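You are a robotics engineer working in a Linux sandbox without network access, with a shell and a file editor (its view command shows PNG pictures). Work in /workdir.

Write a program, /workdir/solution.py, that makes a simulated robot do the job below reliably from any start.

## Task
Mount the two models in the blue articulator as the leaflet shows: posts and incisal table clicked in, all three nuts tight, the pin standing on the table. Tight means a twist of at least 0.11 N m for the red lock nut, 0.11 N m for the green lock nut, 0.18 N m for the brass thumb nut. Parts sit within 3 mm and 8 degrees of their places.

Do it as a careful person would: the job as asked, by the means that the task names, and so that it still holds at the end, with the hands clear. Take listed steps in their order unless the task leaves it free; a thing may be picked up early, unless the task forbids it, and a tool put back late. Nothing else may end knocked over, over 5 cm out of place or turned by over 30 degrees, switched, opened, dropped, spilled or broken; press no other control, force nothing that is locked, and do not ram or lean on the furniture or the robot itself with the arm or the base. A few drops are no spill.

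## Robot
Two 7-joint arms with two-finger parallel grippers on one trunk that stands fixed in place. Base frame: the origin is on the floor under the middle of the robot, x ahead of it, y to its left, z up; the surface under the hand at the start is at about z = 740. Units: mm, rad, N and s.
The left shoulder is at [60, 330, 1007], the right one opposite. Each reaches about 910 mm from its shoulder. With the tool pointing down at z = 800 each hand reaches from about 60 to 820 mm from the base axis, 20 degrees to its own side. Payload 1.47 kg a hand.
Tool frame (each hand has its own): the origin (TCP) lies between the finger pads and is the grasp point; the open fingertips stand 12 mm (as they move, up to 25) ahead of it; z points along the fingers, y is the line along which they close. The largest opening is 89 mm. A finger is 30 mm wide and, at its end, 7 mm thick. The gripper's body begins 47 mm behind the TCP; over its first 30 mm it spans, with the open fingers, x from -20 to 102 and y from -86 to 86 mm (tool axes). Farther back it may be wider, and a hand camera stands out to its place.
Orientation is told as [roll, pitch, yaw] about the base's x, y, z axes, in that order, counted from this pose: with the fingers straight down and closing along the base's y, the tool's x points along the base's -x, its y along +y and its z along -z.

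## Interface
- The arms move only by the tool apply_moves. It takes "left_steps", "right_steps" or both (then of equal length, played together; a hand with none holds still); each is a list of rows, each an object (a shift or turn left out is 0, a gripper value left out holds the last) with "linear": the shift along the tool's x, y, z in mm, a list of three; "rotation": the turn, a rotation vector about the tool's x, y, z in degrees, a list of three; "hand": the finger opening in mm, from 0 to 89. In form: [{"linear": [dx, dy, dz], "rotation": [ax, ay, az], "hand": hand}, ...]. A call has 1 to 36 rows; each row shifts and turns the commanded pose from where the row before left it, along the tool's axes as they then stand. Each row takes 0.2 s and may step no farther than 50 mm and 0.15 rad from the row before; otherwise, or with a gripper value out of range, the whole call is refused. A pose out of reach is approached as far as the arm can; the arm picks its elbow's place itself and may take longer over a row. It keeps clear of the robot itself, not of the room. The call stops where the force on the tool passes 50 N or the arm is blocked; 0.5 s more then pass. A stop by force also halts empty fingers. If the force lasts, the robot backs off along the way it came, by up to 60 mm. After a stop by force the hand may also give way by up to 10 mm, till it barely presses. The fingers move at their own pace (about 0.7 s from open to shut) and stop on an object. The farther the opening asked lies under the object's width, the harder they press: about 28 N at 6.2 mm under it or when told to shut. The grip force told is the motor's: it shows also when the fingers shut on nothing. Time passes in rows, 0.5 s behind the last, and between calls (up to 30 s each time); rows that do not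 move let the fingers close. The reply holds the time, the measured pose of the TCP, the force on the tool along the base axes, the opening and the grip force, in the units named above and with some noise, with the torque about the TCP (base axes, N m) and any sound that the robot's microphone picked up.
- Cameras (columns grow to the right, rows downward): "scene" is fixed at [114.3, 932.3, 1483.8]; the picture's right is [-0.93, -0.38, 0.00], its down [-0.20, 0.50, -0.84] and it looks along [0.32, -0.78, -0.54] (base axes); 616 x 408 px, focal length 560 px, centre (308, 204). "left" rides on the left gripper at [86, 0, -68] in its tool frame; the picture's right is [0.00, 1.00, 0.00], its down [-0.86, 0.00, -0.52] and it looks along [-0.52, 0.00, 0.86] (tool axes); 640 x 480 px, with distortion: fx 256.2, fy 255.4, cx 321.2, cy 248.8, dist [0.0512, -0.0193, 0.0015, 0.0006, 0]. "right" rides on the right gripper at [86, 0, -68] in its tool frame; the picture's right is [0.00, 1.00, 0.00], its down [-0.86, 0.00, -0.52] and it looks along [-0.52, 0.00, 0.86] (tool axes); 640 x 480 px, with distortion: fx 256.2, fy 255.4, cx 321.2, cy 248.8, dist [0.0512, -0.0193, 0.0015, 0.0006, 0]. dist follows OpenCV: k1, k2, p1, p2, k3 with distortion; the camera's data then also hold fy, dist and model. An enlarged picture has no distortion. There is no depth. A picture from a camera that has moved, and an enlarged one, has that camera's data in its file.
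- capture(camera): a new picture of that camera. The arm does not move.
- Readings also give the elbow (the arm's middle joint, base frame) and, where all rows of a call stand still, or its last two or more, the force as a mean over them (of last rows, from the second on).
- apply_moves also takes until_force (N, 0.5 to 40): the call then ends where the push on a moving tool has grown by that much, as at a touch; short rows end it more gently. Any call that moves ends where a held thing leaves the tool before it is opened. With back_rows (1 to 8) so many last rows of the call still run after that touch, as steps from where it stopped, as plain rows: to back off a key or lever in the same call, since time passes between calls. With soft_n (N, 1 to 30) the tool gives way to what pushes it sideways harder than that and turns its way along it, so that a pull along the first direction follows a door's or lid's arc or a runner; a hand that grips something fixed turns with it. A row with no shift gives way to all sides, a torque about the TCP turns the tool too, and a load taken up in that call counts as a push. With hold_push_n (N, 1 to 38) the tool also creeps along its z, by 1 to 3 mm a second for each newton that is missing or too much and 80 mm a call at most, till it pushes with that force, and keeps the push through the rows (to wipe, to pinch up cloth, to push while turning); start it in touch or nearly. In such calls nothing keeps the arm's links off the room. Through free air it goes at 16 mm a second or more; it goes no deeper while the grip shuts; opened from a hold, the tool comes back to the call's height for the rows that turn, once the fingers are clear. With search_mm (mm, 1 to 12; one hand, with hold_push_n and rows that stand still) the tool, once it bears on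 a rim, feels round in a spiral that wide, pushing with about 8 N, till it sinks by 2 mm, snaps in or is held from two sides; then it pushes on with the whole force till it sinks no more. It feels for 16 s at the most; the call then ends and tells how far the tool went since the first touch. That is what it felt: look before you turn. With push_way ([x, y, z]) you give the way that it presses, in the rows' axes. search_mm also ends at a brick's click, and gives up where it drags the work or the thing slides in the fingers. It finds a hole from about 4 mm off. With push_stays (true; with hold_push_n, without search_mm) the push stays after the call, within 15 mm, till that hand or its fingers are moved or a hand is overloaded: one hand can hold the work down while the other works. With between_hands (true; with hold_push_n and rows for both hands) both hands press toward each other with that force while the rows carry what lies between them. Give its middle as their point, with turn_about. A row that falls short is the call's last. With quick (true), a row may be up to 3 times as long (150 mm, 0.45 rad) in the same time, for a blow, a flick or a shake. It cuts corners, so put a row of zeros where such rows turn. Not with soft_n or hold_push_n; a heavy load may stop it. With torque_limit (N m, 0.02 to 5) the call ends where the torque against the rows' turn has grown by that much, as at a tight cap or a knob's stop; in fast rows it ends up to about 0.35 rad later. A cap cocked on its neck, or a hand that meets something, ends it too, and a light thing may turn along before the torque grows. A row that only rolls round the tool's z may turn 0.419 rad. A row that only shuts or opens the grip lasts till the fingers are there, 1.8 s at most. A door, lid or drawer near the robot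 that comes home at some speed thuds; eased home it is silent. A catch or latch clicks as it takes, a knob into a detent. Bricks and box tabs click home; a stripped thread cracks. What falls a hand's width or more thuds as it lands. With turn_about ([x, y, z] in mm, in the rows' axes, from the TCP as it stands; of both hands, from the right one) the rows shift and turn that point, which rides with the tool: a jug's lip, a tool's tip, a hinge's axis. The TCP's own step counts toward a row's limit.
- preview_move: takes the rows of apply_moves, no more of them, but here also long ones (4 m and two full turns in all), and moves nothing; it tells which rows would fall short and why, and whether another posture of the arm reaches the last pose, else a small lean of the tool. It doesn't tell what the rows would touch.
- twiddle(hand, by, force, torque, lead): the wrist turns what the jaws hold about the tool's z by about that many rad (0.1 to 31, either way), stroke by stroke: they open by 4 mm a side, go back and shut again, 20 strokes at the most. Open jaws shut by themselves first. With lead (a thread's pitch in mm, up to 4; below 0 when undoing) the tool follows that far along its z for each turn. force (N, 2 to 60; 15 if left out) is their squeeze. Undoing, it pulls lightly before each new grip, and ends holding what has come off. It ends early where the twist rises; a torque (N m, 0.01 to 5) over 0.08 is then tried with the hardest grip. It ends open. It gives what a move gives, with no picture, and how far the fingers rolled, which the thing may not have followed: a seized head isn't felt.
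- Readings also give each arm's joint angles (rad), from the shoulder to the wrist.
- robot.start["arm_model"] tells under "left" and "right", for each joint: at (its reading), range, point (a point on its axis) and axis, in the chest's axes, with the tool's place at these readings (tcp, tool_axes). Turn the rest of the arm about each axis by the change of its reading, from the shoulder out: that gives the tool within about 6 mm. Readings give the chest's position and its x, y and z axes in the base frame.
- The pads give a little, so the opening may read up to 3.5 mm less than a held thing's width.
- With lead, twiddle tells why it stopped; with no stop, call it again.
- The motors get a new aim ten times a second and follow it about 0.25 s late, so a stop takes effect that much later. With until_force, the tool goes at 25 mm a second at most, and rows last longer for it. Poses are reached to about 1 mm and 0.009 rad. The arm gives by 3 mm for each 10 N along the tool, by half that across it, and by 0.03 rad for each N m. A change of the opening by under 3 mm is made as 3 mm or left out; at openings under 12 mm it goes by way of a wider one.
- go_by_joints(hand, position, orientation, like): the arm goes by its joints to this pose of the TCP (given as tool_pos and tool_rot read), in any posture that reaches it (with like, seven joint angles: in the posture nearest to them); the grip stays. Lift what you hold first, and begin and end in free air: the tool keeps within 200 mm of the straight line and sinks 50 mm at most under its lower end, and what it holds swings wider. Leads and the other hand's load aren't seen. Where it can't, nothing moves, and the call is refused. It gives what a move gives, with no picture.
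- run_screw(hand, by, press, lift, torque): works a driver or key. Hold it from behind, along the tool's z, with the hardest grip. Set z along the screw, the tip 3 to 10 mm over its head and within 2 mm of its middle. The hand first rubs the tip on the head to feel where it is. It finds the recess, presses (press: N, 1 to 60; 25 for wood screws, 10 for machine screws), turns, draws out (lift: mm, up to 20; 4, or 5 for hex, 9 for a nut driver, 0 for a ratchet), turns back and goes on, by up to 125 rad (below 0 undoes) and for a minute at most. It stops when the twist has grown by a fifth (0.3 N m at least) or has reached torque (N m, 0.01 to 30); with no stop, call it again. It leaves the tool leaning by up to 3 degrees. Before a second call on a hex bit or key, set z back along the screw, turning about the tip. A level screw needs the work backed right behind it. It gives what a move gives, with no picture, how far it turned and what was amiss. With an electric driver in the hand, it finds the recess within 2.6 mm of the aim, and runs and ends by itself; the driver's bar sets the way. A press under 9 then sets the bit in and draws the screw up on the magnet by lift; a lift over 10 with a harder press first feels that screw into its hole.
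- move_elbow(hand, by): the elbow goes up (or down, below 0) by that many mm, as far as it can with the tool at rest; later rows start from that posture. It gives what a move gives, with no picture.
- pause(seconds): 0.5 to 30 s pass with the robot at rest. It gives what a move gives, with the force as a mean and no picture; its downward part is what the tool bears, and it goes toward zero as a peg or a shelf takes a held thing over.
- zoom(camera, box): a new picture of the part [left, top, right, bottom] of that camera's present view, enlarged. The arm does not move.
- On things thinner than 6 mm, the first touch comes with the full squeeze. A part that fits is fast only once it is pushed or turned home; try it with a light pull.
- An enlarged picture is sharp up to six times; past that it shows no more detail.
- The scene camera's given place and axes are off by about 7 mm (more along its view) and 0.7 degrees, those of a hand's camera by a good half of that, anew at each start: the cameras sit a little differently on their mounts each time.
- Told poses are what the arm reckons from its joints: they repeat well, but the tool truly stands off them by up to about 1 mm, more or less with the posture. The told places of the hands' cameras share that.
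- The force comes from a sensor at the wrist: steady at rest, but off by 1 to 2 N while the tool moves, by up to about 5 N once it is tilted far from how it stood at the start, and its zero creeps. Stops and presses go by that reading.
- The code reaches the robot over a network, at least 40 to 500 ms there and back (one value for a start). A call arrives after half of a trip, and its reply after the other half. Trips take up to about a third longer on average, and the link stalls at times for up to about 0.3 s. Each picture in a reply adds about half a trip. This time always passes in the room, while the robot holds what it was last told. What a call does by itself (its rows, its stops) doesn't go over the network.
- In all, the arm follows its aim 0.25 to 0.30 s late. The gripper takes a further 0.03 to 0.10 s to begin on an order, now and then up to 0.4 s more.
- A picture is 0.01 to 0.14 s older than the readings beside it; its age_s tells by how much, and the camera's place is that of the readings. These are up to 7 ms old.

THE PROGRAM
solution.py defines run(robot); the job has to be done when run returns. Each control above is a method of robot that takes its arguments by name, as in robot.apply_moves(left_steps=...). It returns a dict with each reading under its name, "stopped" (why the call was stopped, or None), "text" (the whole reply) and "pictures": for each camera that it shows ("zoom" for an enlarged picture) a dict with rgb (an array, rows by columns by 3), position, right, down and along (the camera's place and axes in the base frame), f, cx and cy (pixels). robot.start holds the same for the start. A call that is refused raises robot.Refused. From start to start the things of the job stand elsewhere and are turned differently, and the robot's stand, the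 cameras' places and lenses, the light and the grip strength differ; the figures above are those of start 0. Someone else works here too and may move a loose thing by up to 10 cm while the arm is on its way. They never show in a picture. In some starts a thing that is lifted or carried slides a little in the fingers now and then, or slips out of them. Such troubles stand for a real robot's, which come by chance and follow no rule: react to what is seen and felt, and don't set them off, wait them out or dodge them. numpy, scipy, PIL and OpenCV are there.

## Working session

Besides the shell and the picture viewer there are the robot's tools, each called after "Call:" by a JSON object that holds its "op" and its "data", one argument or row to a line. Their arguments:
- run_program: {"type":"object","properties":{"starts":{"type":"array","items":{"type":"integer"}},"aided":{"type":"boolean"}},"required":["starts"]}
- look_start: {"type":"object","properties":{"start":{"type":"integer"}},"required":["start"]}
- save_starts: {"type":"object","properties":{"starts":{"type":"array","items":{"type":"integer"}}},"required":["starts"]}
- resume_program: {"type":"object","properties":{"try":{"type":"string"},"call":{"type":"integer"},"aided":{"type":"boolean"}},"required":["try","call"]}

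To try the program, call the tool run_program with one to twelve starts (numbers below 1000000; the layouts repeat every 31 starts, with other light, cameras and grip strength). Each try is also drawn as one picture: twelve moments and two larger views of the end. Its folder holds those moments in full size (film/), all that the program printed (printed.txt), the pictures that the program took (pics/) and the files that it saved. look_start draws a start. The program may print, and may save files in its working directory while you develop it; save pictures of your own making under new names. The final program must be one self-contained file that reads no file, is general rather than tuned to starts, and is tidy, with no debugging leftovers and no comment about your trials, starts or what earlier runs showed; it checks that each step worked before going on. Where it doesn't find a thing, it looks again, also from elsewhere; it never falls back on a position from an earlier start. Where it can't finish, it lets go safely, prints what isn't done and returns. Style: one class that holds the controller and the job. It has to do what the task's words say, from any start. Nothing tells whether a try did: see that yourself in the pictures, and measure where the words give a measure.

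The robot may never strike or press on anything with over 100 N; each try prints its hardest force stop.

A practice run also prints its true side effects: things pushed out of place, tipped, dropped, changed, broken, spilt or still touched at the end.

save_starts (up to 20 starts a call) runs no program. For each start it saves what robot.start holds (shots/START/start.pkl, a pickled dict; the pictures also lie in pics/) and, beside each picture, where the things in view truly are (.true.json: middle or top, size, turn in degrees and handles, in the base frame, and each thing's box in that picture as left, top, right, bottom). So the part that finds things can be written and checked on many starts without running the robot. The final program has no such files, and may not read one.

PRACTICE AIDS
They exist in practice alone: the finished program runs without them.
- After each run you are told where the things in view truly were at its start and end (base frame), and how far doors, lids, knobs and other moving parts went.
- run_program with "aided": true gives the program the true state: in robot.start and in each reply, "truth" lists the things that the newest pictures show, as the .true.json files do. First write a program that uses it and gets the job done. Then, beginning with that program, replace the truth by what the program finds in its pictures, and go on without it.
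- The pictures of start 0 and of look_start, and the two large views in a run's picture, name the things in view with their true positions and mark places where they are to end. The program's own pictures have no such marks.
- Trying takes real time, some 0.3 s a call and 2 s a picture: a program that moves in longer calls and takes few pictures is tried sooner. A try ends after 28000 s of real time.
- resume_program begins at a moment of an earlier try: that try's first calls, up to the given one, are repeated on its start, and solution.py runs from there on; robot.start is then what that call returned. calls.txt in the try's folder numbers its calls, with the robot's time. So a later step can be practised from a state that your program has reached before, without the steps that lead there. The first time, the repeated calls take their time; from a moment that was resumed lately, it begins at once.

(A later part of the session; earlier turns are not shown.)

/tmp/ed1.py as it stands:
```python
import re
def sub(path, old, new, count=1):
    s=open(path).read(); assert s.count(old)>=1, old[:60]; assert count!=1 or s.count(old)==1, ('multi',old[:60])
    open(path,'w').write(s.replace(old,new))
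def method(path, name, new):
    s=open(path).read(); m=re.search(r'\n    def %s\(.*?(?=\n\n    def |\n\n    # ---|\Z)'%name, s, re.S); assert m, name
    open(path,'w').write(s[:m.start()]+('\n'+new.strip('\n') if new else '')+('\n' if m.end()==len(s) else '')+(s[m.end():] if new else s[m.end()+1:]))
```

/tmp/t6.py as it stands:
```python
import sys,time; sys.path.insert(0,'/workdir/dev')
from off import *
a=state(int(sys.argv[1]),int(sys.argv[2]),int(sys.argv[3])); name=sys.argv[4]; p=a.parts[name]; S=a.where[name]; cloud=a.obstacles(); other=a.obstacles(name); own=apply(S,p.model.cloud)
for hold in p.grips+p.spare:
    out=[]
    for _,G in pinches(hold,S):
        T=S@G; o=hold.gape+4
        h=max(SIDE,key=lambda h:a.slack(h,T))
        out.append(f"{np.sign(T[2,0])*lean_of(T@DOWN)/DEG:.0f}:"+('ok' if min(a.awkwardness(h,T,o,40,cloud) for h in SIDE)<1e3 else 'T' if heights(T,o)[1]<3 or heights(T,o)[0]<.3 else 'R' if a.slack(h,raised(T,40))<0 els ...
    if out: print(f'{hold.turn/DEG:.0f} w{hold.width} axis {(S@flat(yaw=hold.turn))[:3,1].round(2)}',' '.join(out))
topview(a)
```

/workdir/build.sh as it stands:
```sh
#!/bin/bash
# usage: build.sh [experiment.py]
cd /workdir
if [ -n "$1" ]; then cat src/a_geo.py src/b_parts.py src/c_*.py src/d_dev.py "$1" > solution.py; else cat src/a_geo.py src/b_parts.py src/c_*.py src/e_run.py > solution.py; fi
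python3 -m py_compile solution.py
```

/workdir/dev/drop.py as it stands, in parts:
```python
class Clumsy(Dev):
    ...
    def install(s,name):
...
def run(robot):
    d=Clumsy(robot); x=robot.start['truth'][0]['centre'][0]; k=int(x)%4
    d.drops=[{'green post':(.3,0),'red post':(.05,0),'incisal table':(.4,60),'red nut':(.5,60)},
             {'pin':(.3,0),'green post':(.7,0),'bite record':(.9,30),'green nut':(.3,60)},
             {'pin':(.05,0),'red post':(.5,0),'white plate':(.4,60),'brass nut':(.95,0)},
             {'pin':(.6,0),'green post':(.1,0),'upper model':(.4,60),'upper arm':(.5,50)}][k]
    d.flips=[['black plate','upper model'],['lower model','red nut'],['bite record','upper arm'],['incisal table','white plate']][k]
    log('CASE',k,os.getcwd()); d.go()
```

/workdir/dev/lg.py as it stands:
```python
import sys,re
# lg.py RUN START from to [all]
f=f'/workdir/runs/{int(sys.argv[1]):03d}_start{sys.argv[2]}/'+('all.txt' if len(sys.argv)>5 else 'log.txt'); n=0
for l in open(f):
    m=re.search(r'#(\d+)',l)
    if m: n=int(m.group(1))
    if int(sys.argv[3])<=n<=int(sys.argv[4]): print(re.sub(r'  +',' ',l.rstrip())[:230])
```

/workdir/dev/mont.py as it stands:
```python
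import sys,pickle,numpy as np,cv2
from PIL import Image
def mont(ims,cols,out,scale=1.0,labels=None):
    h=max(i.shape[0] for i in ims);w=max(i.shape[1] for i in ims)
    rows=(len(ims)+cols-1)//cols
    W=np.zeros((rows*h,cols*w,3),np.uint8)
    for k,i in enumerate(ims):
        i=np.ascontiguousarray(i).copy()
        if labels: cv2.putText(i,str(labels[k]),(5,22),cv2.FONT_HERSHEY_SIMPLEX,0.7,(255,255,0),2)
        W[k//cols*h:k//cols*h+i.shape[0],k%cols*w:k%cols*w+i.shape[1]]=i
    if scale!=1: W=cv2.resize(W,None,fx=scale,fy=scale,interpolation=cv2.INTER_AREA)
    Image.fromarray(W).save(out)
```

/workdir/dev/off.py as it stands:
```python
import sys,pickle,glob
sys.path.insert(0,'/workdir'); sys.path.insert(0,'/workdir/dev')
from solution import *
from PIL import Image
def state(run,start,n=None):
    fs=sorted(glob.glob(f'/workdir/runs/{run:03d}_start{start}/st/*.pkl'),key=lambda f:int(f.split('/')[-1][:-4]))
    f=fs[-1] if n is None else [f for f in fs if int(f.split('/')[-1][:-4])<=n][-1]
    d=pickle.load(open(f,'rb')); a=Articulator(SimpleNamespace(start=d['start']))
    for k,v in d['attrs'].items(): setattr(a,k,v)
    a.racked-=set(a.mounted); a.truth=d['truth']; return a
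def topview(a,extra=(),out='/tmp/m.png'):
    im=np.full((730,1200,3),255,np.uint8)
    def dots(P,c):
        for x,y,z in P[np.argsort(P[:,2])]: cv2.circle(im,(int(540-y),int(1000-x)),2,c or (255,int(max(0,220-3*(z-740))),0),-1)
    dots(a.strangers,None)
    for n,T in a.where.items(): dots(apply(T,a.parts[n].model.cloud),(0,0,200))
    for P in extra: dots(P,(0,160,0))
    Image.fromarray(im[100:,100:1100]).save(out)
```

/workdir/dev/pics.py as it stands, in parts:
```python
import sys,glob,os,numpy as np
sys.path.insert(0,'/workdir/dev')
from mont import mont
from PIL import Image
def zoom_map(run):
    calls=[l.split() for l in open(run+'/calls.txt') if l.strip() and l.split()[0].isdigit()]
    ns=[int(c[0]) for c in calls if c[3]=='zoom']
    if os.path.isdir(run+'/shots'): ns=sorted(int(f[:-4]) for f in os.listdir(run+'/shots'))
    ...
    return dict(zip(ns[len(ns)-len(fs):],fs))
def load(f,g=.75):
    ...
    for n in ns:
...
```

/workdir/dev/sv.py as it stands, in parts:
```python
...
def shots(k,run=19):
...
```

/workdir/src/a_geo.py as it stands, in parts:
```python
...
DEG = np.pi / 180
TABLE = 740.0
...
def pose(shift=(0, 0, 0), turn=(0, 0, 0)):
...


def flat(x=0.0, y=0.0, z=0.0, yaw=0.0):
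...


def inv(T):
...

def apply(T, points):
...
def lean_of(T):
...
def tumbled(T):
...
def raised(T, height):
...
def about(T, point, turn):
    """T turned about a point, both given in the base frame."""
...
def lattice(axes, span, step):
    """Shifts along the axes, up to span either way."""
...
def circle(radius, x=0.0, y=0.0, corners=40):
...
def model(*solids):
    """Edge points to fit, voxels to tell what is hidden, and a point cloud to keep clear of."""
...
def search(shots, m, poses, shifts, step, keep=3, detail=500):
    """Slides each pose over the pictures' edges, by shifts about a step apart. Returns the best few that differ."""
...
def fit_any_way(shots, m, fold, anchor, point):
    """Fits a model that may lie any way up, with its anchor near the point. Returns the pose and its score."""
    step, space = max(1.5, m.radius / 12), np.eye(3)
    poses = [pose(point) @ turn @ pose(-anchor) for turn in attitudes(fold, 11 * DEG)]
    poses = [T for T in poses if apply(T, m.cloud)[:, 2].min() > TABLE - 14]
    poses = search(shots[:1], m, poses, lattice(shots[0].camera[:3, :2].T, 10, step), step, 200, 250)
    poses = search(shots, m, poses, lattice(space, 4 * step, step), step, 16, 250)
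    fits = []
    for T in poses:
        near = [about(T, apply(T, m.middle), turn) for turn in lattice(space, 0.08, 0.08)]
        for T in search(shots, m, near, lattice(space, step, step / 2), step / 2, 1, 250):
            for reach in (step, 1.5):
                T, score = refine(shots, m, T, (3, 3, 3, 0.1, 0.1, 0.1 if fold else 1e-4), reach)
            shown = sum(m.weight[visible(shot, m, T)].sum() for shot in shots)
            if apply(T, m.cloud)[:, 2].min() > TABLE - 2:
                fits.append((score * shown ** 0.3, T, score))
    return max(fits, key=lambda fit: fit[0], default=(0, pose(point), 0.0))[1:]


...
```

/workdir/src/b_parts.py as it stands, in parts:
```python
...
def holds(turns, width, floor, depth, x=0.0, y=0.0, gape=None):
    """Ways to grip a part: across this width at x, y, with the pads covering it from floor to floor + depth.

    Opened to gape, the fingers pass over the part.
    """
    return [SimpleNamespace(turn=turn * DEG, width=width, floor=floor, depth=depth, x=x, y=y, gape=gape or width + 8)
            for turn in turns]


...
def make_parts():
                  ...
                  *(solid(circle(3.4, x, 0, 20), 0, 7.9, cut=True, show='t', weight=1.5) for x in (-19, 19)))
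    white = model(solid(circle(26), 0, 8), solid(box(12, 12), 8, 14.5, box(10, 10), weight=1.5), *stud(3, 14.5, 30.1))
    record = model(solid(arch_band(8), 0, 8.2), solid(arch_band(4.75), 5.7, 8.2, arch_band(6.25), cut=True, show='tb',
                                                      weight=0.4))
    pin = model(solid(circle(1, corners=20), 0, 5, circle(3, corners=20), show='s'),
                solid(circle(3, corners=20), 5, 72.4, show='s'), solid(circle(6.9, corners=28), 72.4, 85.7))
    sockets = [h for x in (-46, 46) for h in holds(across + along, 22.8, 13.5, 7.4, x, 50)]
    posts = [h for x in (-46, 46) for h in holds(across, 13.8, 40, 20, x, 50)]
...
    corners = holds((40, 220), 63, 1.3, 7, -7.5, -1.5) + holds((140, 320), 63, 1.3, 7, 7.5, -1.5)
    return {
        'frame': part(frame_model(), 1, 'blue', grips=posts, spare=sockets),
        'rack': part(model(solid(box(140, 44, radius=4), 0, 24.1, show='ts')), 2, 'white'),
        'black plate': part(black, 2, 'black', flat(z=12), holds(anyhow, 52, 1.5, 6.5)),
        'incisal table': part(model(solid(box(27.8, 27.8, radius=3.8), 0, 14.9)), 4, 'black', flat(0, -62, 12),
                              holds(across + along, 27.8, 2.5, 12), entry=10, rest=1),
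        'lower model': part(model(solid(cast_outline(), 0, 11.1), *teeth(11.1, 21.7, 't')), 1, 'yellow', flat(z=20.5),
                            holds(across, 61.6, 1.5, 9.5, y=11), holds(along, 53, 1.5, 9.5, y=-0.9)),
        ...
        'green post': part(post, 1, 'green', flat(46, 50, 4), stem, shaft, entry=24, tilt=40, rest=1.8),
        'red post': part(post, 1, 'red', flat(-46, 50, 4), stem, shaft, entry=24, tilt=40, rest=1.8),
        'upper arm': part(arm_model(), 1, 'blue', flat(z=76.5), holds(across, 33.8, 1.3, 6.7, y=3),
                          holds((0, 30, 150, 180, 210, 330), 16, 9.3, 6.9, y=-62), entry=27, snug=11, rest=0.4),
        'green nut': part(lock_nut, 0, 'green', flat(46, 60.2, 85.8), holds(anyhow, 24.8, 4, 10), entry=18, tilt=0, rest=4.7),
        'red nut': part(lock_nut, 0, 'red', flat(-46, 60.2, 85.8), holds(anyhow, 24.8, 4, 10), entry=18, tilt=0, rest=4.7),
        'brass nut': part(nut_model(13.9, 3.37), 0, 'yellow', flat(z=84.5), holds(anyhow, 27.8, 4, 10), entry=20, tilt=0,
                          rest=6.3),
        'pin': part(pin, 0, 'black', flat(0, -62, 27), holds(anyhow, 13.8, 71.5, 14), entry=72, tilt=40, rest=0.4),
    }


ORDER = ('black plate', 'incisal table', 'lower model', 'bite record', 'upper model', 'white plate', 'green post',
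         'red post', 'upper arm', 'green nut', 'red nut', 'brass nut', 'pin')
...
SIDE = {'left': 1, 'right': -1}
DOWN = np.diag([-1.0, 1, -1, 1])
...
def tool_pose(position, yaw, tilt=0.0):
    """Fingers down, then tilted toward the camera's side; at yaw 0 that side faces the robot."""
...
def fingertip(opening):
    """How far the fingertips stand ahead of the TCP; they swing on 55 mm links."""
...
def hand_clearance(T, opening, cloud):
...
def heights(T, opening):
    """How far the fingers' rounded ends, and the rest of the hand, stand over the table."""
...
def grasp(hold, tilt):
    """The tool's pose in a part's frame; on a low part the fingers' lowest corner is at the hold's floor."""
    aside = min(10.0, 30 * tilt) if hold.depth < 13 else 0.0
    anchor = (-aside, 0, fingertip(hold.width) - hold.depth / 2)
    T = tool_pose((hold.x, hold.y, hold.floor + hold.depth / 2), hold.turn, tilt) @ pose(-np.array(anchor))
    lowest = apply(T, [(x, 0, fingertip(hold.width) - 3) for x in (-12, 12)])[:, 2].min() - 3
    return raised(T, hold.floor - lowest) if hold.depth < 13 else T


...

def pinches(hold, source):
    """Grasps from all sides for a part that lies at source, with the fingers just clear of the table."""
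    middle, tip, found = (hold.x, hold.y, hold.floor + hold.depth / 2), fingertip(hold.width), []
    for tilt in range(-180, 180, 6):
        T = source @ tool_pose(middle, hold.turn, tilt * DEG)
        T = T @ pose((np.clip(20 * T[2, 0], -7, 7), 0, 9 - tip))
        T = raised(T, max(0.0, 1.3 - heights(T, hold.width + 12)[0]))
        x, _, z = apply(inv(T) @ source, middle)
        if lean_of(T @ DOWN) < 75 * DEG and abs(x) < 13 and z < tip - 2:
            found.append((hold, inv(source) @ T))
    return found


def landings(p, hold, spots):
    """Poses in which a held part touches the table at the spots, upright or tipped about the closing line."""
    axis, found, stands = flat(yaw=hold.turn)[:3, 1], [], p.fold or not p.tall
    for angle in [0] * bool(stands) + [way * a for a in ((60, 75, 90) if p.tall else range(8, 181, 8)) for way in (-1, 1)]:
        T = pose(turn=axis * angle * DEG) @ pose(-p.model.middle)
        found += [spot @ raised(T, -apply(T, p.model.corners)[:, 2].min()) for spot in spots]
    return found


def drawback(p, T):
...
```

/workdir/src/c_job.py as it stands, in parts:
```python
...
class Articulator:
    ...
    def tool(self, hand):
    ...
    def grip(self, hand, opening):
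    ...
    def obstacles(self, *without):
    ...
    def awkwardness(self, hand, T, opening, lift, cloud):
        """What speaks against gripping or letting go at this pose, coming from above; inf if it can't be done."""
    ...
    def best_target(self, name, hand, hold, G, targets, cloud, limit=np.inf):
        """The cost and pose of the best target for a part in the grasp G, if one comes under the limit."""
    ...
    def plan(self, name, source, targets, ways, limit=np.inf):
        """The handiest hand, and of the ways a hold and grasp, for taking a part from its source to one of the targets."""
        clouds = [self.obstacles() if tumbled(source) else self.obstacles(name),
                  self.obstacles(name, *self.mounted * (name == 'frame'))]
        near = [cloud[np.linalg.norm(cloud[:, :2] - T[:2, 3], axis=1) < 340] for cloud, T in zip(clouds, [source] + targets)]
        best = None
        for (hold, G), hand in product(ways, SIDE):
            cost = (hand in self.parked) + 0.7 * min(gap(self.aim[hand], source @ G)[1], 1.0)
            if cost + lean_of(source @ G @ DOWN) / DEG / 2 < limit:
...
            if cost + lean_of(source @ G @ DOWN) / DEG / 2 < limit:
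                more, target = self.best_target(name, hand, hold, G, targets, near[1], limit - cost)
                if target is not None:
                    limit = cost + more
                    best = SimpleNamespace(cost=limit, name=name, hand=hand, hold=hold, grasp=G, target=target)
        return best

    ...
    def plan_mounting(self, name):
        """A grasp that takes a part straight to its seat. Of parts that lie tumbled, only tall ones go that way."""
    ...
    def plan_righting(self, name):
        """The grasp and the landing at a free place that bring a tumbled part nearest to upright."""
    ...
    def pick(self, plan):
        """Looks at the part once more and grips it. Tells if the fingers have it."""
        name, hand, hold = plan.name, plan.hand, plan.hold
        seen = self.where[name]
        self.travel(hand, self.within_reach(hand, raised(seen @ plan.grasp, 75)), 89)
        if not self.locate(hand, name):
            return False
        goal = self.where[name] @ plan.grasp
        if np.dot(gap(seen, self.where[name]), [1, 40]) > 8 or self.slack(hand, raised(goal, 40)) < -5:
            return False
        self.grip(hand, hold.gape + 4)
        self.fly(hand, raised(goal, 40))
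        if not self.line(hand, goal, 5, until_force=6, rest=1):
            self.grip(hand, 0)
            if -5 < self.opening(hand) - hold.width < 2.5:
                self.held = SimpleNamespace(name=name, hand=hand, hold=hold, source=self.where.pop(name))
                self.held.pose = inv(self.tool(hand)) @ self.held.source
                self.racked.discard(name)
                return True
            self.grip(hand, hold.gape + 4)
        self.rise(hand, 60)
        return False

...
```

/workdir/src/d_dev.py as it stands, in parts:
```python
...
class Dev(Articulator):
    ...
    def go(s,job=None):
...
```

```bash
cd /workdir; python3 dev/lg.py 26 66 397 484 | grep -v "^ #[0-9]* t=" | cut -c1-150 | head -12; python3 dev/lg.py 26 67 280 365 | grep -v "^ #[0-9]* t=" | cut -c1-150 | head -8; python3 dev/lg.py 26 66 113 171 | grep -v "^ #[0-9]* t=" | cut -c1-150 | head -14; ls runs/026_start66/ov | grep any | head -42 | tr '\n' ' '; python3 /tmp/t6.py 26 69 478 "green post" | cut -c1-300;  python3 /tmp/t6.py 26 64 424 "red post" | cut -c1-300
```

```text
 #419 any way 5 shots 0.17 [695.5 113.1 768. ] rpy[ 27.7 -8.5 -179.1] from [705. 132. 833.]
 #430 any way 5 shots 0.21 [684.2 24.9 782. ] rpy[-176.5 -67. -93.7] from [683. -31. 771.]
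!! hunt green post False lean 0
 hunted [703.7 132.5 740. ] rpy[ 0. 0. -99.] err[ 0.7 1. -24. ] -0 real 130
==== hunt green post: call 433 t=847.4
 #455 any way 5 shots 0.25 [682.4 31.8 745.7] rpy[ 64.8 -81.8 25.5] from [671. -48. 769.]
 #467 any way 5 shots 0.33 [683.4 28.8 745.1] rpy[-51.1 -88.5 141.8] from [683. -40. 771.]
 #481 any way 5 shots 0.19 [707.3 153.2 749.7] rpy[ -1.5 30.1 -98.3] from [704. 131. 832.]
!! hunt green post False lean 0
 hunted [703.7 132.5 740. ] rpy[ 0. 0. -99.] err[ 0.7 1. -24. ] -0 real 189
==== hunt green post: call 483 t=1013.3
 #307 any way 5 shots 0.15 [693.3 -27.6 819.2] rpy[-10.2 -75.9 -76.9] from [692. 43. 833.]
 #320 any way 4 shots 0.18 [520.1 327.1 792.1] rpy[-108.8 -0.3 -66.9] from [564. 350. 746.]
!! hunt green post False lean 0
 hunted [691. 42.4 740. ] rpy[ 0. 0. -86.3] err[ 0.1 -0.4 -24. ] -1 real 114
==== hunt green post: call 320 t=710.0
 #348 any way 5 shots 0.18 [693.7 -31.1 822.1] rpy[-86.7 2.7 5.1] from [694. 44. 833.]
 #361 any way 5 shots 0.28 [628.4 -67.7 747.5] rpy[ 91. -79.8 -4. ] from [ 617. -136. 771.]
!! hunt green post False lean 0
 #137 any way 5 shots 0.26 [263.1 -10.4 760.9] rpy[ 62.6 0.8 171.4] from [274. -8. 773.]
 #150 any way 5 shots 0.18 [ 259.9 -159.8 861. ] rpy[101.9 -5. 88.1] from [ 286. -153. 848.]
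 #161 any way 5 shots 0.15 [263.4 -88.2 854.2] rpy[104. -61.8 77. ] from [ 282. -100. 850.]
!! hunt incisal table False lean 0
 hunted [409.8 -51.8 740. ] rpy[ 0. 0. 61.8] err[145.8 -48.8 0.5] -22 real 117
!! survey ['incisal table']
 #170 measure incisal table 0.42 [ 560.2 -674.9 739.6] rpy[ 0.2 -0.2 89.3] d=[-12.5 -8.9 -0.4] err[ 296.2 -671.9 0.1] 5
 #171 measure incisal table 0.72 [267.3 -2.9 740. ] rpy[-0.1 -0. 84. ] d=[-0.8 2.6 0. ] err[3.3 0.1 0.5] 0
!! set_in failed incisal table
==== incisal table: call 171 t=336.5
PICK incisal table left lean 8 hand lean 8 turn 0 cost 30
0130_any.jpg 0133_any.jpg 0135_any.jpg 0137_any.jpg 0140_any.jpg 0143_any.jpg 0145_any.jpg 0147_any.jpg 0150_any.jpg 0152_any.jpg 0155_any.jpg 0157_any.jpg 0159_any.jpg 0161_any.jpg 0163_any.jpg 0301_any.jpg 0303_any.jpg 0305_any.jpg 0307_any.jpg 0309_any.jpg 0413_any.jpg 0415_any.jpg 0417_any.jpg 0419_any.jpg 0421_any.jpg 0424_any.jpg 0426_any.jpg 0428_any.jpg 0430_any.jpg 0433_any.jpg 0448_any.jpg 0450_any.jpg 0453_any.jpg 0455_any.jpg 0458_any.jpg 0461_any.jpg 0463_any.jpg 0465_any.jpg 0467_any.jpg 0469_any.jpg 0472_any.jpg 0475_any.jpg 0 w13.7 axis [ 0.99  0.12 -0.  ] -72:T -66:T -60:T -54:T -48:T -42:T -36:O -30:O -24:O -18:O -12:O -6:R 0:R 6:R 12:R 18:O 24:O 30:O 36:O 42:O 48:O 54:O 60:O 66:O 72:T
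180 w13.7 axis [-0.99 -0.12  0.  ] -72:T -66:T -60:T -54:T -48:T -42:T -36:T -30:O -24:O -18:O -12:R -6:R -0:R 6:R 12:O 18:O 24:O 30:O 36:O 42:O 48:O 54:O 60:O 66:O 72:T
0 w13.7 axis [0.95 0.3  0.01] -72:T -66:T -60:T -54:T -48:T -42:T -36:T -30:O -24:O -18:O -12:O -6:O 1:O 6:O 12:O 18:O 24:R 30:R 36:R 42:R 48:R 54:R 60:R 66:R 72:T
180 w13.7 axis [-0.95 -0.3  -0.01] -72:T -66:T -60:T -54:T -48:T -42:T -36:T -30:R -24:R -18:O -12:O -6:O -1:O 6:O 12:O 18:O 24:O 30:O 36:O 42:O 48:O 54:O 60:O 66:O 72:T
```

```bash
cd /workdir && cat > /tmp/v2.py <<'EOF'
import sys; sys.path.insert(0,'/workdir/dev')
from off import *
from pics import zoom_map,load
from mont import mont
ims=[]
for (st,ns) in ((66,[413,417,419]),(69,[467,471,473]),(64,[417,421,423])):
    zm=zoom_map(f'/workdir/runs/026_start{st}')
    for n in ns: ims.append(load(zm[min(zm,key=lambda k:abs(k-n))]))
mont(ims,3,'/tmp/m.png',0.65)
EOF
python3 /tmp/v2.py
```

```text
(no output)
```

View /tmp/m.png

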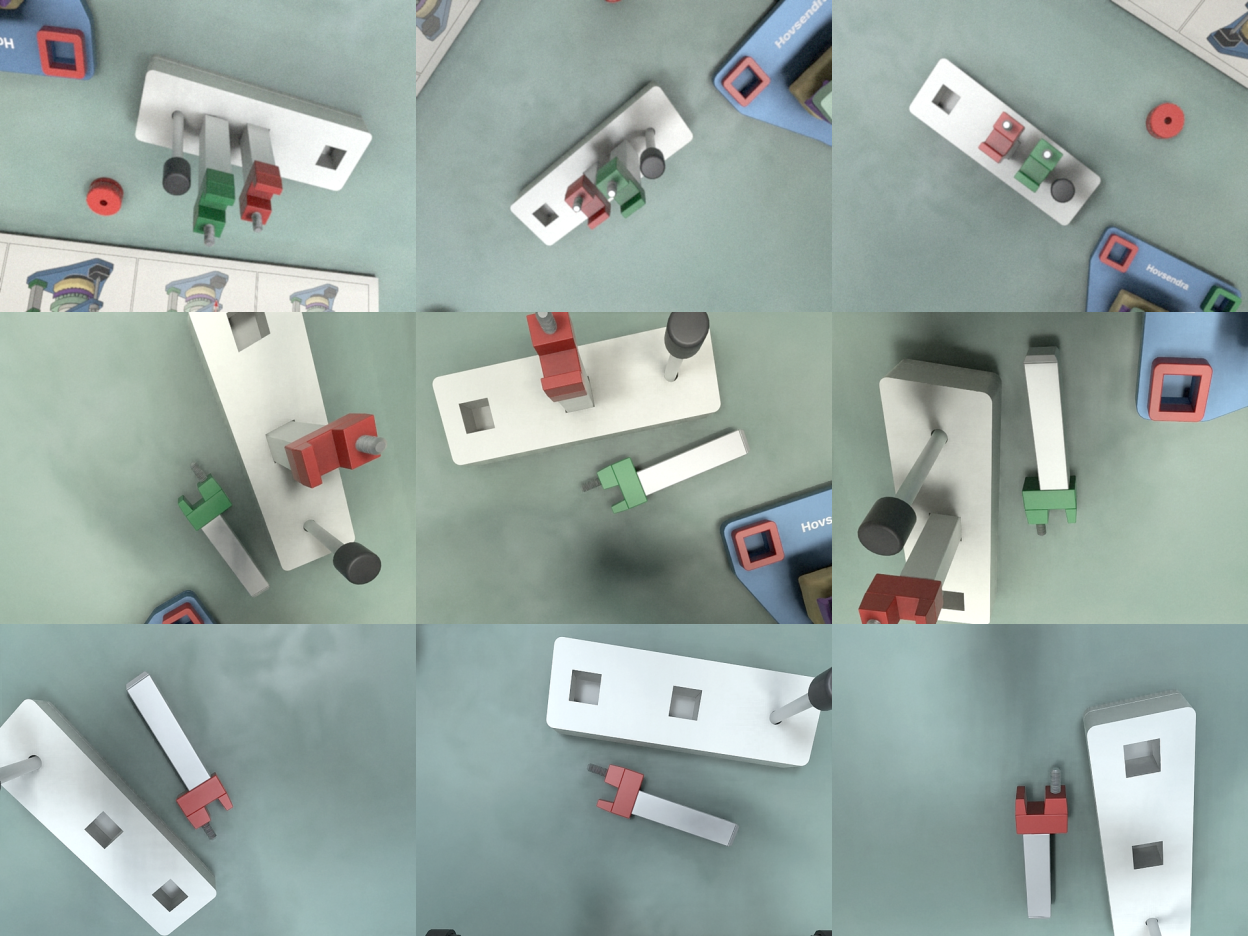

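```bash
cd /workdir && ls runs/026_start64/ov | grep -i "record\|any" | head -24 | tr '\n' ' '; cat > /tmp/v2.py <<'EOF'
import sys; sys.path.insert(0,'/workdir/dev')
from off import *
from pics import zoom_map,load
from mont import mont
import os
ims=[]; lab=[]
for st in (64,):
    zm=zoom_map(f'/workdir/runs/026_start{st}'); ov=sorted(os.listdir(f'/workdir/runs/026_start{st}/ov'))
    ns=[int(f[:4]) for f in ov if 'record' in f]; ns=ns[:2]+[n for n in ns if 168<n<180][:2]+[n for n in ns if n>216][:2]
    for n in ns: ims.append(load(zm[n])); lab.append(n)
mont(ims,3,'/tmp/m.png',0.72,lab)
EOF
python3 /tmp/v2.py; python3 - <<'EOF'
import pickle,glob
for st in (64,69):
    f=max(glob.glob(f'/workdir/runs/026_start{st}/shots/*.pkl'),key=lambda f:int(f.split('/')[-1][:-4])); print(pickle.load(open(f,'rb'))['truth']['purple bite record'])
EOF
```

```text
0051_bite_record.jpg 0170_bite_record.jpg 0177_held_bite_record.jpg 0208_any.jpg 0210_any.jpg 0212_any.jpg 0214_any.jpg 0216_any.jpg 0219_bite_record.jpg 0226_held_bite_record.jpg 0242_bite_record.jpg 0311_any.jpg 0313_any.jpg 0315_any.jpg 0317_any.jpg 0319_any.jpg 0415_any.jpg 0417_any.jpg 0419_any.jpg 0421_any.jpg 0423_any.jpg {'name': 'purple bite record', 'centre': [615.0, 23.0, 784.0], 'size': [64.0, 50.0, 8.0], 'yaw': 88.0, 'tilt': 180, 'foot_top_z': [780.0, 789.0]}
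{'name': 'purple bite record', 'centre': [604.0, -82.0, 784.0], 'size': [64.0, 50.0, 8.0], 'yaw': 93.0, 'tilt': 180, 'foot_top_z': [780.0, 789.0]}
```

View /tmp/m.png

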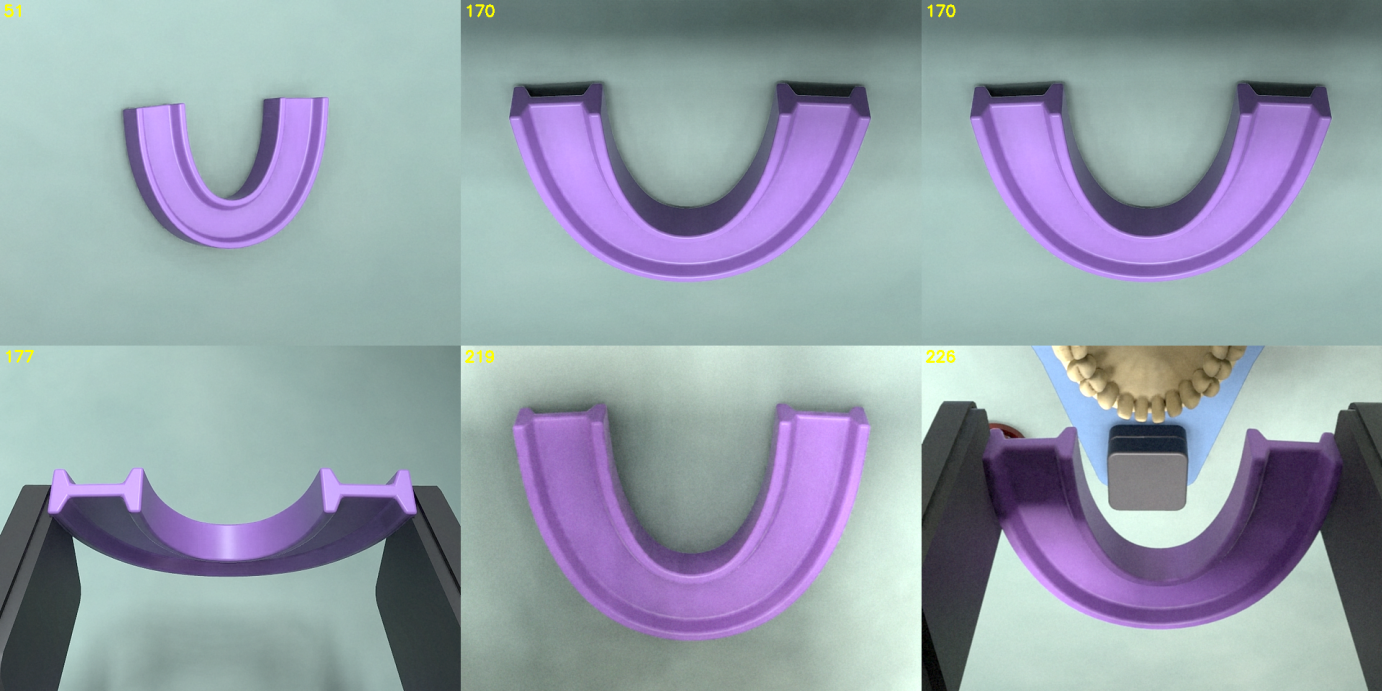

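```bash
cd /workdir; cat > /tmp/ed8.py <<'EOF'
import sys; sys.path.insert(0,'/tmp')
from ed1 import *
C='src/c_job.py'; B='src/b_parts.py'; A='src/a_geo.py'
sub(B,"    stem, shaft = holds(across, 13.8, 47, 30, y=1), holds(along, 13.7, 28, 28, gape=40)\n",
"""    stem = holds(across, 13.8, 47, 30, y=1)
    shaft = [h for z in (0, 28) for h in holds(across, 13.7, z, 28) + holds(along, 13.7, z, 28, gape=40)]
    shaft += holds(along, 25.7, 62, 16, y=3.1)
""")
sub(B,"holds(anyhow, 13.8, 71.5, 14), entry=72,","holds(anyhow, 13.8, 71.5, 14),\n                    [h for z in (8, 34) for h in holds(anyhow, 6, z, 24, gape=22)], entry=72,")
sub(C,"""            if cost + lean_of(source @ G @ DOWN) / DEG / 2 < limit:
                cost += self.awkwardness(hand, source @ G, hold.gape + 4, 40, near[0])
            if cost + lean_of(source @ G @ DOWN) / DEG / 2 < limit:
""","""            opening, least = hold.width + 11 if tumbled(source) else hold.gape + 4, lean_of(source @ G @ DOWN) / DEG / 2
            cost += self.awkwardness(hand, source @ G, opening, 40, near[0]) if cost + least < limit else np.inf
            if cost < limit:
""")
sub(C,"hold=hold, grasp=G, target=target)","hold=hold, grasp=G, opening=opening, target=target)")
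sub(C,"        self.grip(hand, hold.gape + 4)\n        self.fly","        self.grip(hand, plan.opening)\n        self.fly")
sub(C,"            self.grip(hand, hold.gape + 4)\n","            self.grip(hand, plan.opening)\n")
sub(A,"""    poses = search(shots[:1], m, poses, lattice(shots[0].camera[:3, :2].T, 10, step), step, 200, 250)
""","""    poses = [T for shot in (shots[0], shots[-1])
             for T in search([shot], m, poses, lattice(shot.camera[:3, :2].T, 10, step), step, 150, 250)]
    poses += [pose(point) @ flat(yaw=yaw * DEG) @ pose(-anchor) for yaw in range(0, 360 // fold if fold else 1, 10)]
""")
EOF
python3 /tmp/ed8.py; ./build.sh dev/drop.py; cat > /tmp/t7.py <<'EOF'
import sys,time; sys.path.insert(0,'/workdir/dev')
from off import *
def lay(p,x,y,yaw,turn):
    T=flat(yaw=yaw)@pose(turn=np.array(turn)*DEG)@pose(-p.model.middle)
    return flat(x,y,TABLE)@raised(T,-apply(T,p.model.corners)[:,2].min())
rng=np.random.default_rng(int(sys.argv[1])); res=[]; t0=time.time()
def states(st):
    for f in sorted(glob.glob(f'/workdir/runs/022_start{st}/st/*.pkl'),key=lambda f:int(f.split('/')[-1][:-4])): yield int(f.split('/')[-1][:-4])
while time.time()-t0<float(sys.argv[2]):
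    st=rng.choice([36,37,38,39,40,41,42,43,44]); name=rng.choice(sys.argv[3:]); a=state(22,st,list(states(st))[ORDER.index(name)]); p=a.parts[name]
    S=a.where[name]; tree=cKDTree(a.obstacles(name)[:,:2]); a.racked.discard(name)
    turn={'pin':[(87,0,0)],'green post':[(0,90,0),(0,-90,0),(97,0,0)],'red post':[(0,90,0),(0,-90,0),(97,0,0)],'white plate':[(137,0,0)],'black plate':[(170,0,0),(0,175,0)]}.get(name,[(180,0,0)])
    for _ in range(200):
        xy=S[:2,3]+rng.uniform(0,.6)*(a.where['frame']-S)[:2,3]+rng.normal(0,30,2); T=lay(p,*xy,rng.uniform(0,6.28),turn[rng.integers(len(turn))])
        if tree.query(apply(T,p.model.cloud)[:,:2])[0].min()>3: break
    a.where[name]=T; t=time.time(); pl=a.plan_mounting(name); k='M'
    if not pl: pl=a.plan_righting(name); k='-' if not pl else 'U' if lean_of(pl.target)<60*DEG else 'L'
    res.append(k); print(k if k!='-' else f'[{st} {name} {xy.round()} {time.time()-t:.0f}s]',end=' ',flush=True)
print({k:res.count(k) for k in set(res)})
EOF
export OMP_NUM_THREADS=1; (python3 /tmp/t7.py 1 240 "green post" "red post" > /tmp/o1 2>&1 & python3 /tmp/t7.py 2 240 pin > /tmp/o2 2>&1; wait); cat /tmp/o1 /tmp/o2
```

```text
L U L [41 red post [713. 111.] 1s] U [36 red post [662.  -3.] 3s] U L L L L [40 green post [786. 158.] 1s] L M L L U M U L M L L U U U L [44 green post [666. 244.] 3s] L U U U L L L U L L U U L U U L U U L U U L M L L {'-': 4, 'U': 20, 'L': 25, 'M': 4}
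M [38 pin [707. -40.] 3s] M [42 pin [ 544. -147.] 4s] M [40 pin [717.  51.] 3s] L [39 pin [761. -43.] 3s] M [42 pin [605. -92.] 4s] L M M L L L L L L L L [38 pin [758. -53.] 4s] M M L M M L M L L M L M [39 pin [692. -59.] 4s] L [39 pin [ 751. -101.] 3s] [36 pin [647. -48.] 4s] L L M L M [37 pin [624. -29.] 4s] L L M L L M L [38 pin [709. -90.] 3s] L {'M': 17, 'L': 25, '-': 11}
```

```bash
cd /workdir && cat > /tmp/t8.py <<'EOF'
exec(open('/tmp/t7.py').read().split('while time')[0])
from mont import mont
ims=[]
while len(ims)<12:
    st=rng.choice([36,37,38,39,40,41,42,43,44]); name=rng.choice(sys.argv[3:]); a=state(22,st,list(states(st))[ORDER.index(name)]); p=a.parts[name]
    S=a.where[name]; tree=cKDTree(a.obstacles(name)[:,:2]); a.racked.discard(name)
    turn={'pin':[(87,0,0)],'green post':[(0,90,0),(0,-90,0),(97,0,0)],'red post':[(0,90,0),(0,-90,0),(97,0,0)]}[name]
    for _ in range(200):
        xy=S[:2,3]+rng.uniform(0,.6)*(a.where['frame']-S)[:2,3]+rng.normal(0,30,2); T=lay(p,*xy,rng.uniform(0,6.28),turn[rng.integers(len(turn))])
        if tree.query(apply(T,p.model.cloud)[:,:2])[0].min()>3: break
    a.where[name]=T; cloud=a.obstacles(); cloud=cloud[np.linalg.norm(cloud[:,:2]-xy,axis=1)<340]
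    ways=[w for h in p.grips+p.spare for w in pinches(h,T)]
    if any(a.awkwardness(h,T@G,hold.width+11,40,cloud)<1e3 for hold,G in ways for h in SIDE): continue
    n=sum(heights(T@G,hold.width+11)[1]>3 and min(hand_clearance(raised(T@G,k),hold.width+11,cloud) for k in (0,8,20,40))>1.5 for hold,G in ways)
    im=np.full((300,300,3),255,np.uint8)
    for P,c in ((a.obstacles(name),None),(apply(T,p.model.cloud),(0,160,0))):
        for x,y,z in P[np.argsort(P[:,2])]: cv2.circle(im,(int(150-(y-xy[1])),int(150-(x-xy[0]))),2,c or (int(min(255,2.5*(z-740))),0,int(max(0,255-2.5*(z-740)))),-1)
    cv2.putText(im,f'{xy.round()} free {n}',(3,290),0,.6,(0,0,0),2); ims.append(im)
mont(ims,4,'/tmp/m.png')
EOF
export OMP_NUM_THREADS=1; timeout 560 python3 /tmp/t8.py 3 0 pin pin "red post" "green post"
```

```text
(no output)
```

View /tmp/m.png

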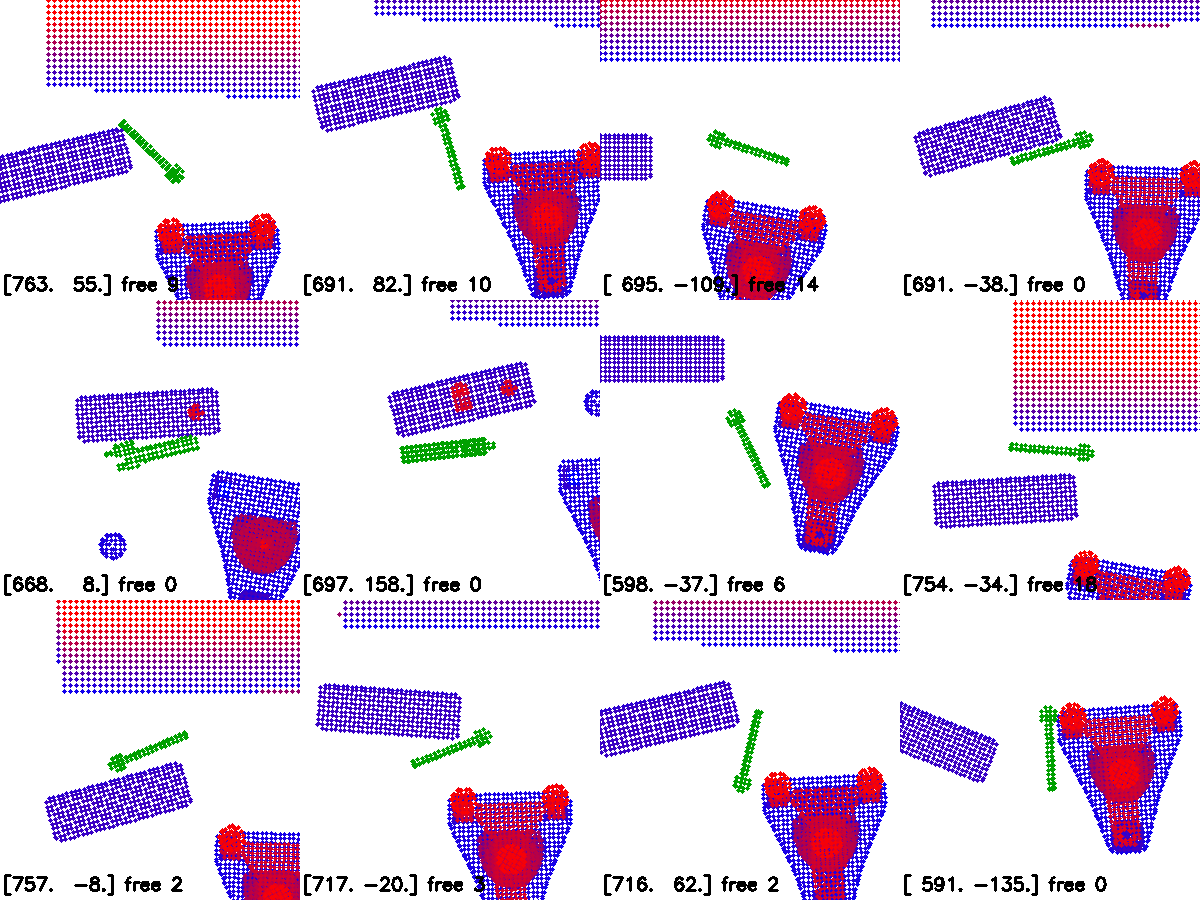

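```bash
cd /workdir && ls runs/026_start69/st runs/026_start64/st runs/026_start66/st | tr '\n' ' '; cat > dev/x.py <<'EOF'
def run(robot):
    d=Dev(robot,'/workdir/runs/026_start69/st/478.pkl')
    d.robot.loud=False
    def job():
        for k in range(6):
            if 'green post' not in d.mounted: d.install('green post')
    d.go(job)
EOF
./build.sh dev/x.py; tail -3 runs/026_start69/calls.txt
```

```text
runs/026_start64/st: 105.pkl 145.pkl 186.pkl 216.pkl 242.pkl 261.pkl 283.pkl 296.pkl 323.pkl 349.pkl 387.pkl 402.pkl 423.pkl 71.pkl  runs/026_start66/st: 105.pkl 116.pkl 171.pkl 216.pkl 238.pkl 284.pkl 309.pkl 330.pkl 351.pkl 389.pkl 400.pkl 433.pkl 483.pkl 515.pkl 545.pkl 578.pkl 602.pkl 624.pkl 71.pkl  runs/026_start69/st: 105.pkl 170.pkl 197.pkl 216.pkl 244.pkl 268.pkl 281.pkl 322.pkl 348.pkl 372.pkl 399.pkl 434.pkl 446.pkl 478.pkl 67.pkl 76.pkl 83.pkl 477 1047.5 s zoom
478 1048.0 s zoom
479 1053.7 s apply_moves
```

Call:
{"op": "resume_program", "data": {
  "try": "026_start69",
  "call": 478,
  "aided": true
}}

```text
start 69: the program ran to its end; ended at 1048 s after 0 calls; force stops 0; side effects: none; picture: runs/027_start69/film.png
truly, at the start (base frame, mm): articulator frame middle [601.0, -82.0, 750.0], turned -87.0 degrees; incisal pin middle [753.0, -6.0, 789.0], turned -94.0 degrees; black mounting plate middle [434.0, -90.0, 746.0], turned 143.0 degrees; white mounting plate middle [594.0, 196.0, 755.0], turned 0.0 degrees; yellow lower model middle [383.0, 113.0, 752.0], turned -110.0 degrees; purple bite record middle [394.0, -214.0, 744.0], turned -69.0 degrees; green upper model middle [608.0, 54.0, 754.0], turned 64.0 degrees; upper arm middle [740.0, -293.0, 748.0], turned -90.0 degrees; red post middle [759.0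, 41.0, 793.0], turned -94.0 degrees; red lock nut middle [591.0, -182.0, 747.0], turned 39.0 degrees; green post middle [762.0, 93.0, 793.0], turned -94.0 degrees; green lock nut middle [631.0, -338.0, 747.0], turned 128.0 degrees; incisal table middle [536.0, -240.0, 747.0], turned 0.0 degrees; brass thumb nut middle [471.0, 59.0, 747.0], turned -78.0 degrees; premolar die middle [569.0, -434.0, 763.0], turned -90.0 degrees; small steel ring middle [549.0, 295.0, 767.0], turned -90.0 degrees
truly, at the end (base frame, mm): articulator frame middle [601.0, -82.0, 750.0], turned -87.0 degrees; incisal pin middle [753.0, -6.0, 789.0], turned -94.0 degrees; black mounting plate middle [608.0, -82.0, 758.0], turned -87.0 degrees; white mounting plate middle [608.0, -82.0, 824.0], turned 94.0 degrees; yellow lower model middle [607.0, -82.0, 772.0], turned -87.0 degrees; purple bite record middle [604.0, -82.0, 784.0], turned 93.0 degrees; green upper model middle [607.0, -82.0, 800.0], turned -86.0 degrees; upper arm middle [740.0, -293.0, 748.0], turned -90.0 degrees; red post middle [759.0, 41.0, 793.0], turned -94.0 degrees; red lock nut middle [591.0, -182.0, 747.0], turned 39.0 degrees; green post middle [708.0, 7.0, 747.0], turned -44.0 degrees; green lock nut middle [631.0, -338.0, 747.0], turned 128.0 degrees; incisal table middle [545.0, -85.0, 760.0], turned 2.0 degrees; brass thumb nut middle [471.0, 59.0, 747.0], turned -78.0 degrees; ring carrier middle [599.0, 510.0, 747.0], turned -90.0 degrees; post rack middle [756.0, 41.0, 752.0], turned -94.0 degrees
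:
  File "solution.py", line 1686, in go
    try: (job or s.run)()
         ~~~~~~~~~~~~~~^^
  File "solution.py", line 1699, in job
    if 'green post' not in d.mounted: d.install('green post')
                                      ~~~~~~~~~^^^^^^^^^^^^^^
  File "solution.py", line 1639, in install
    s.save(name); return Articulator.install(s,name)
                         ~~~~~~~~~~~~~~~~~~~^^^^^^^^
  File "solution.py", line 1512, in install
    return self.set_aside(name)
           ~~~~~~~~~~~~~~^^^^^^
  File "solution.py", line 1658, in set_aside
    def set_aside(s,name,*a): s.event('aside '+name); return Articulator.set_aside(s,name,*a)
                                                             ~~~~~~~~~~~~~~~~~~~~~^^^^^^^^^^^
  File "solution.py", line 1301, in set_aside
    raise RuntimeError(f'cannot get hold of the {name}')
RuntimeError: cannot get hold of the green post

t=0 real=2 calls=478; #478 aside green post
```

```bash
cd /workdir && sed -i 's/o=hold.gape+4/o=hold.width+11/' /tmp/t6.py && python3 /tmp/t6.py 26 69 478 "green post" | sed 's/ -*[0-9]*:T//g' | cut -c1-200; python3 /tmp/t6.py 26 64 424 "red post" | sed 's/ -*[0-9]*:T//g' | cut -c1-200; sed -n '/^def hand_boxes/,/^@cache/p' src/b_parts.py | head -3
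```

```text
0 w13.7 axis [ 0.99  0.12 -0.  ] -36:O -30:O -24:O -18:O -12:R -6:R 0:R 6:R 12:O 18:O 24:O 30:O 36:O 42:O 48:O 54:O 60:O 66:O
180 w13.7 axis [-0.99 -0.12  0.  ] -30:O -24:O -18:O -12:O -6:R -0:R 6:R 12:R 18:O 24:O 30:O 36:O 42:O 48:O 54:O 60:O 66:O
0 w13.7 axis [ 0.99  0.12 -0.  ] -36:O -30:O -24:O -18:O -12:O -6:R 0:R 6:R 12:R 18:O 24:O 30:O 36:O 42:O 48:O 54:O 60:O 66:O
180 w13.7 axis [-0.99 -0.12  0.  ] -30:O -24:O -18:O -12:R -6:R -0:R 6:R 12:O 18:O 24:O 30:O 36:O 42:O 48:O 54:O 60:O 66:O
0 w25.7 axis [ 0.99  0.12 -0.  ] -30:O -24:O -18:O -12:O -6:O 0:R 6:R 12:R 18:R 24:R 30:O 36:O 42:O 48:O 54:O 60:O 66:O
180 w25.7 axis [-0.99 -0.12  0.  ] -30:O -24:R -18:R -12:R -6:R -0:R 6:O 12:O 18:O 24:O 30:O 36:O 42:O 48:O 54:O 60:O 66:O
0 w13.7 axis [0.95 0.3  0.01] -30:ok -24:ok -18:ok -12:ok -6:ok 1:ok 6:ok 12:ok 18:R 24:R 30:R 36:R 42:R 48:R 54:R 60:R 66:R
180 w13.7 axis [-0.95 -0.3  -0.01] -30:R -24:R -18:R -12:ok -6:ok -1:ok 6:ok 12:ok 18:ok 24:ok 30:ok 36:ok 42:ok 48:ok 54:O 60:O 66:O
0 w13.7 axis [0.95 0.3  0.01] -30:ok -24:ok -18:ok -12:ok -6:ok 1:ok 6:ok 12:S 18:S 24:R 30:R 36:R 42:R 48:R 54:R 60:R 66:R
180 w13.7 axis [-0.95 -0.3  -0.01] -30:R -24:R -18:S -12:S -6:ok -1:ok 6:ok 12:ok 18:ok 24:ok 30:ok 36:ok 42:ok 48:ok 54:O 60:O 66:O
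0 w25.7 axis [0.95 0.3  0.01] -30:O -24:O -18:O -12:O -6:O 1:O 6:O 12:O 18:O 24:O 30:R 36:R 42:R 48:R 54:R 60:R 66:R
180 w25.7 axis [-0.95 -0.3  -0.01] -30:R -24:O -18:O -12:O -6:O -1:O 6:O 12:O 18:O 24:O 30:O 36:O 42:O 48:O 54:O 60:O 66:O
def hand_boxes(opening):
    """Fingers, knuckles, body, camera and wrist, as low and high corners for the tool's half with y > 0."""
    tip, y = fingertip(opening), opening / 2
```

```bash
cd /workdir && cat > /tmp/ed9.py <<'EOF'
import sys; sys.path.insert(0,'/tmp')
from ed1 import *
C='src/c_job.py'; B='src/b_parts.py'
s=open(B).read(); i=s.index('def pinches('); j=s.index('def landings(')
s=s[:i]+'''def pinches(hold, source):
    """Grasps from all sides for a part that lies at source, with the fingers just clear of the table.

    A narrow part may also be taken a little askew.
    """
    tip, found = fingertip(hold.width), []
    for tilt, skew in product(range(-180, 180, 6), (0, -9, 9) if hold.width < 26 else (0,)):
        T = source @ tool_pose(hold.middle, hold.turn, tilt * DEG) @ pose(turn=(skew * DEG, 0, 0))
        if lean_of(T @ DOWN) < 75 * DEG:
            T = T @ pose((np.clip(20 * T[2, 0], -7, 7), 0, 9 - tip))
            T = raised(T, max(0.0, 1 - heights(T, hold.width + 11)[0]))
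            x, _, z = apply(inv(T) @ source, hold.middle)
            found += [(hold, inv(source) @ T)] * int(abs(x) < 13 and z < tip - 1.5)
    return found


def squared(hold, G):
    """The grasp G, once the fingers have turned the part square to their pads."""
    return about(G, hold.middle, np.cross(G[:3, 1], flat(yaw=hold.turn)[:3, 1]))


'''+s[j:]
open(B,'w').write(s)
sub(B,"floor=floor, depth=depth, x=x, y=y, gape=gape or width + 8)\n            for turn in turns]","floor=floor, depth=depth, middle=(x, y, floor + depth / 2),\n                            gape=gape or width + 8) for turn in turns]")
sub(B,"tool_pose((hold.x, hold.y, hold.floor + hold.depth / 2), hold.turn, tilt)","tool_pose(hold.middle, hold.turn, tilt)")
sub(C,"self.best_target(name, hand, hold, G, targets, near[1], limit - cost)","self.best_target(name, hand, hold, squared(hold, G), targets, near[1], limit - cost)")
sub(C,"self.held.pose = inv(self.tool(hand)) @ self.held.source","self.held.pose = inv(squared(hold, inv(self.held.source) @ self.tool(hand)))")
EOF
python3 /tmp/ed9.py; grep -n "hold\.x\|hold\.y" src/*.py; ./build.sh dev/x.py; export OMP_NUM_THREADS=1; (python3 /tmp/t7.py 1 200 "green post" "red post" > /tmp/o1 2>&1 & python3 /tmp/t7.py 2 200 pin > /tmp/o2 2>&1; wait); cat /tmp/o1 /tmp/o2
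```

```text
L U L [41 red post [713. 111.] 4s] U U M L L L U [40 green post [786. 158.] 2s] L M U L U M U L M L L U U M L {'-': 2, 'L': 11, 'M': 5, 'U': 9}
M [38 pin [707. -40.] 10s] M [42 pin [ 544. -147.] 11s] M [40 pin [717.  51.] 8s] L L M L L M M L L L L L L L L L M {'M': 7, '-': 3, 'L': 13}
```

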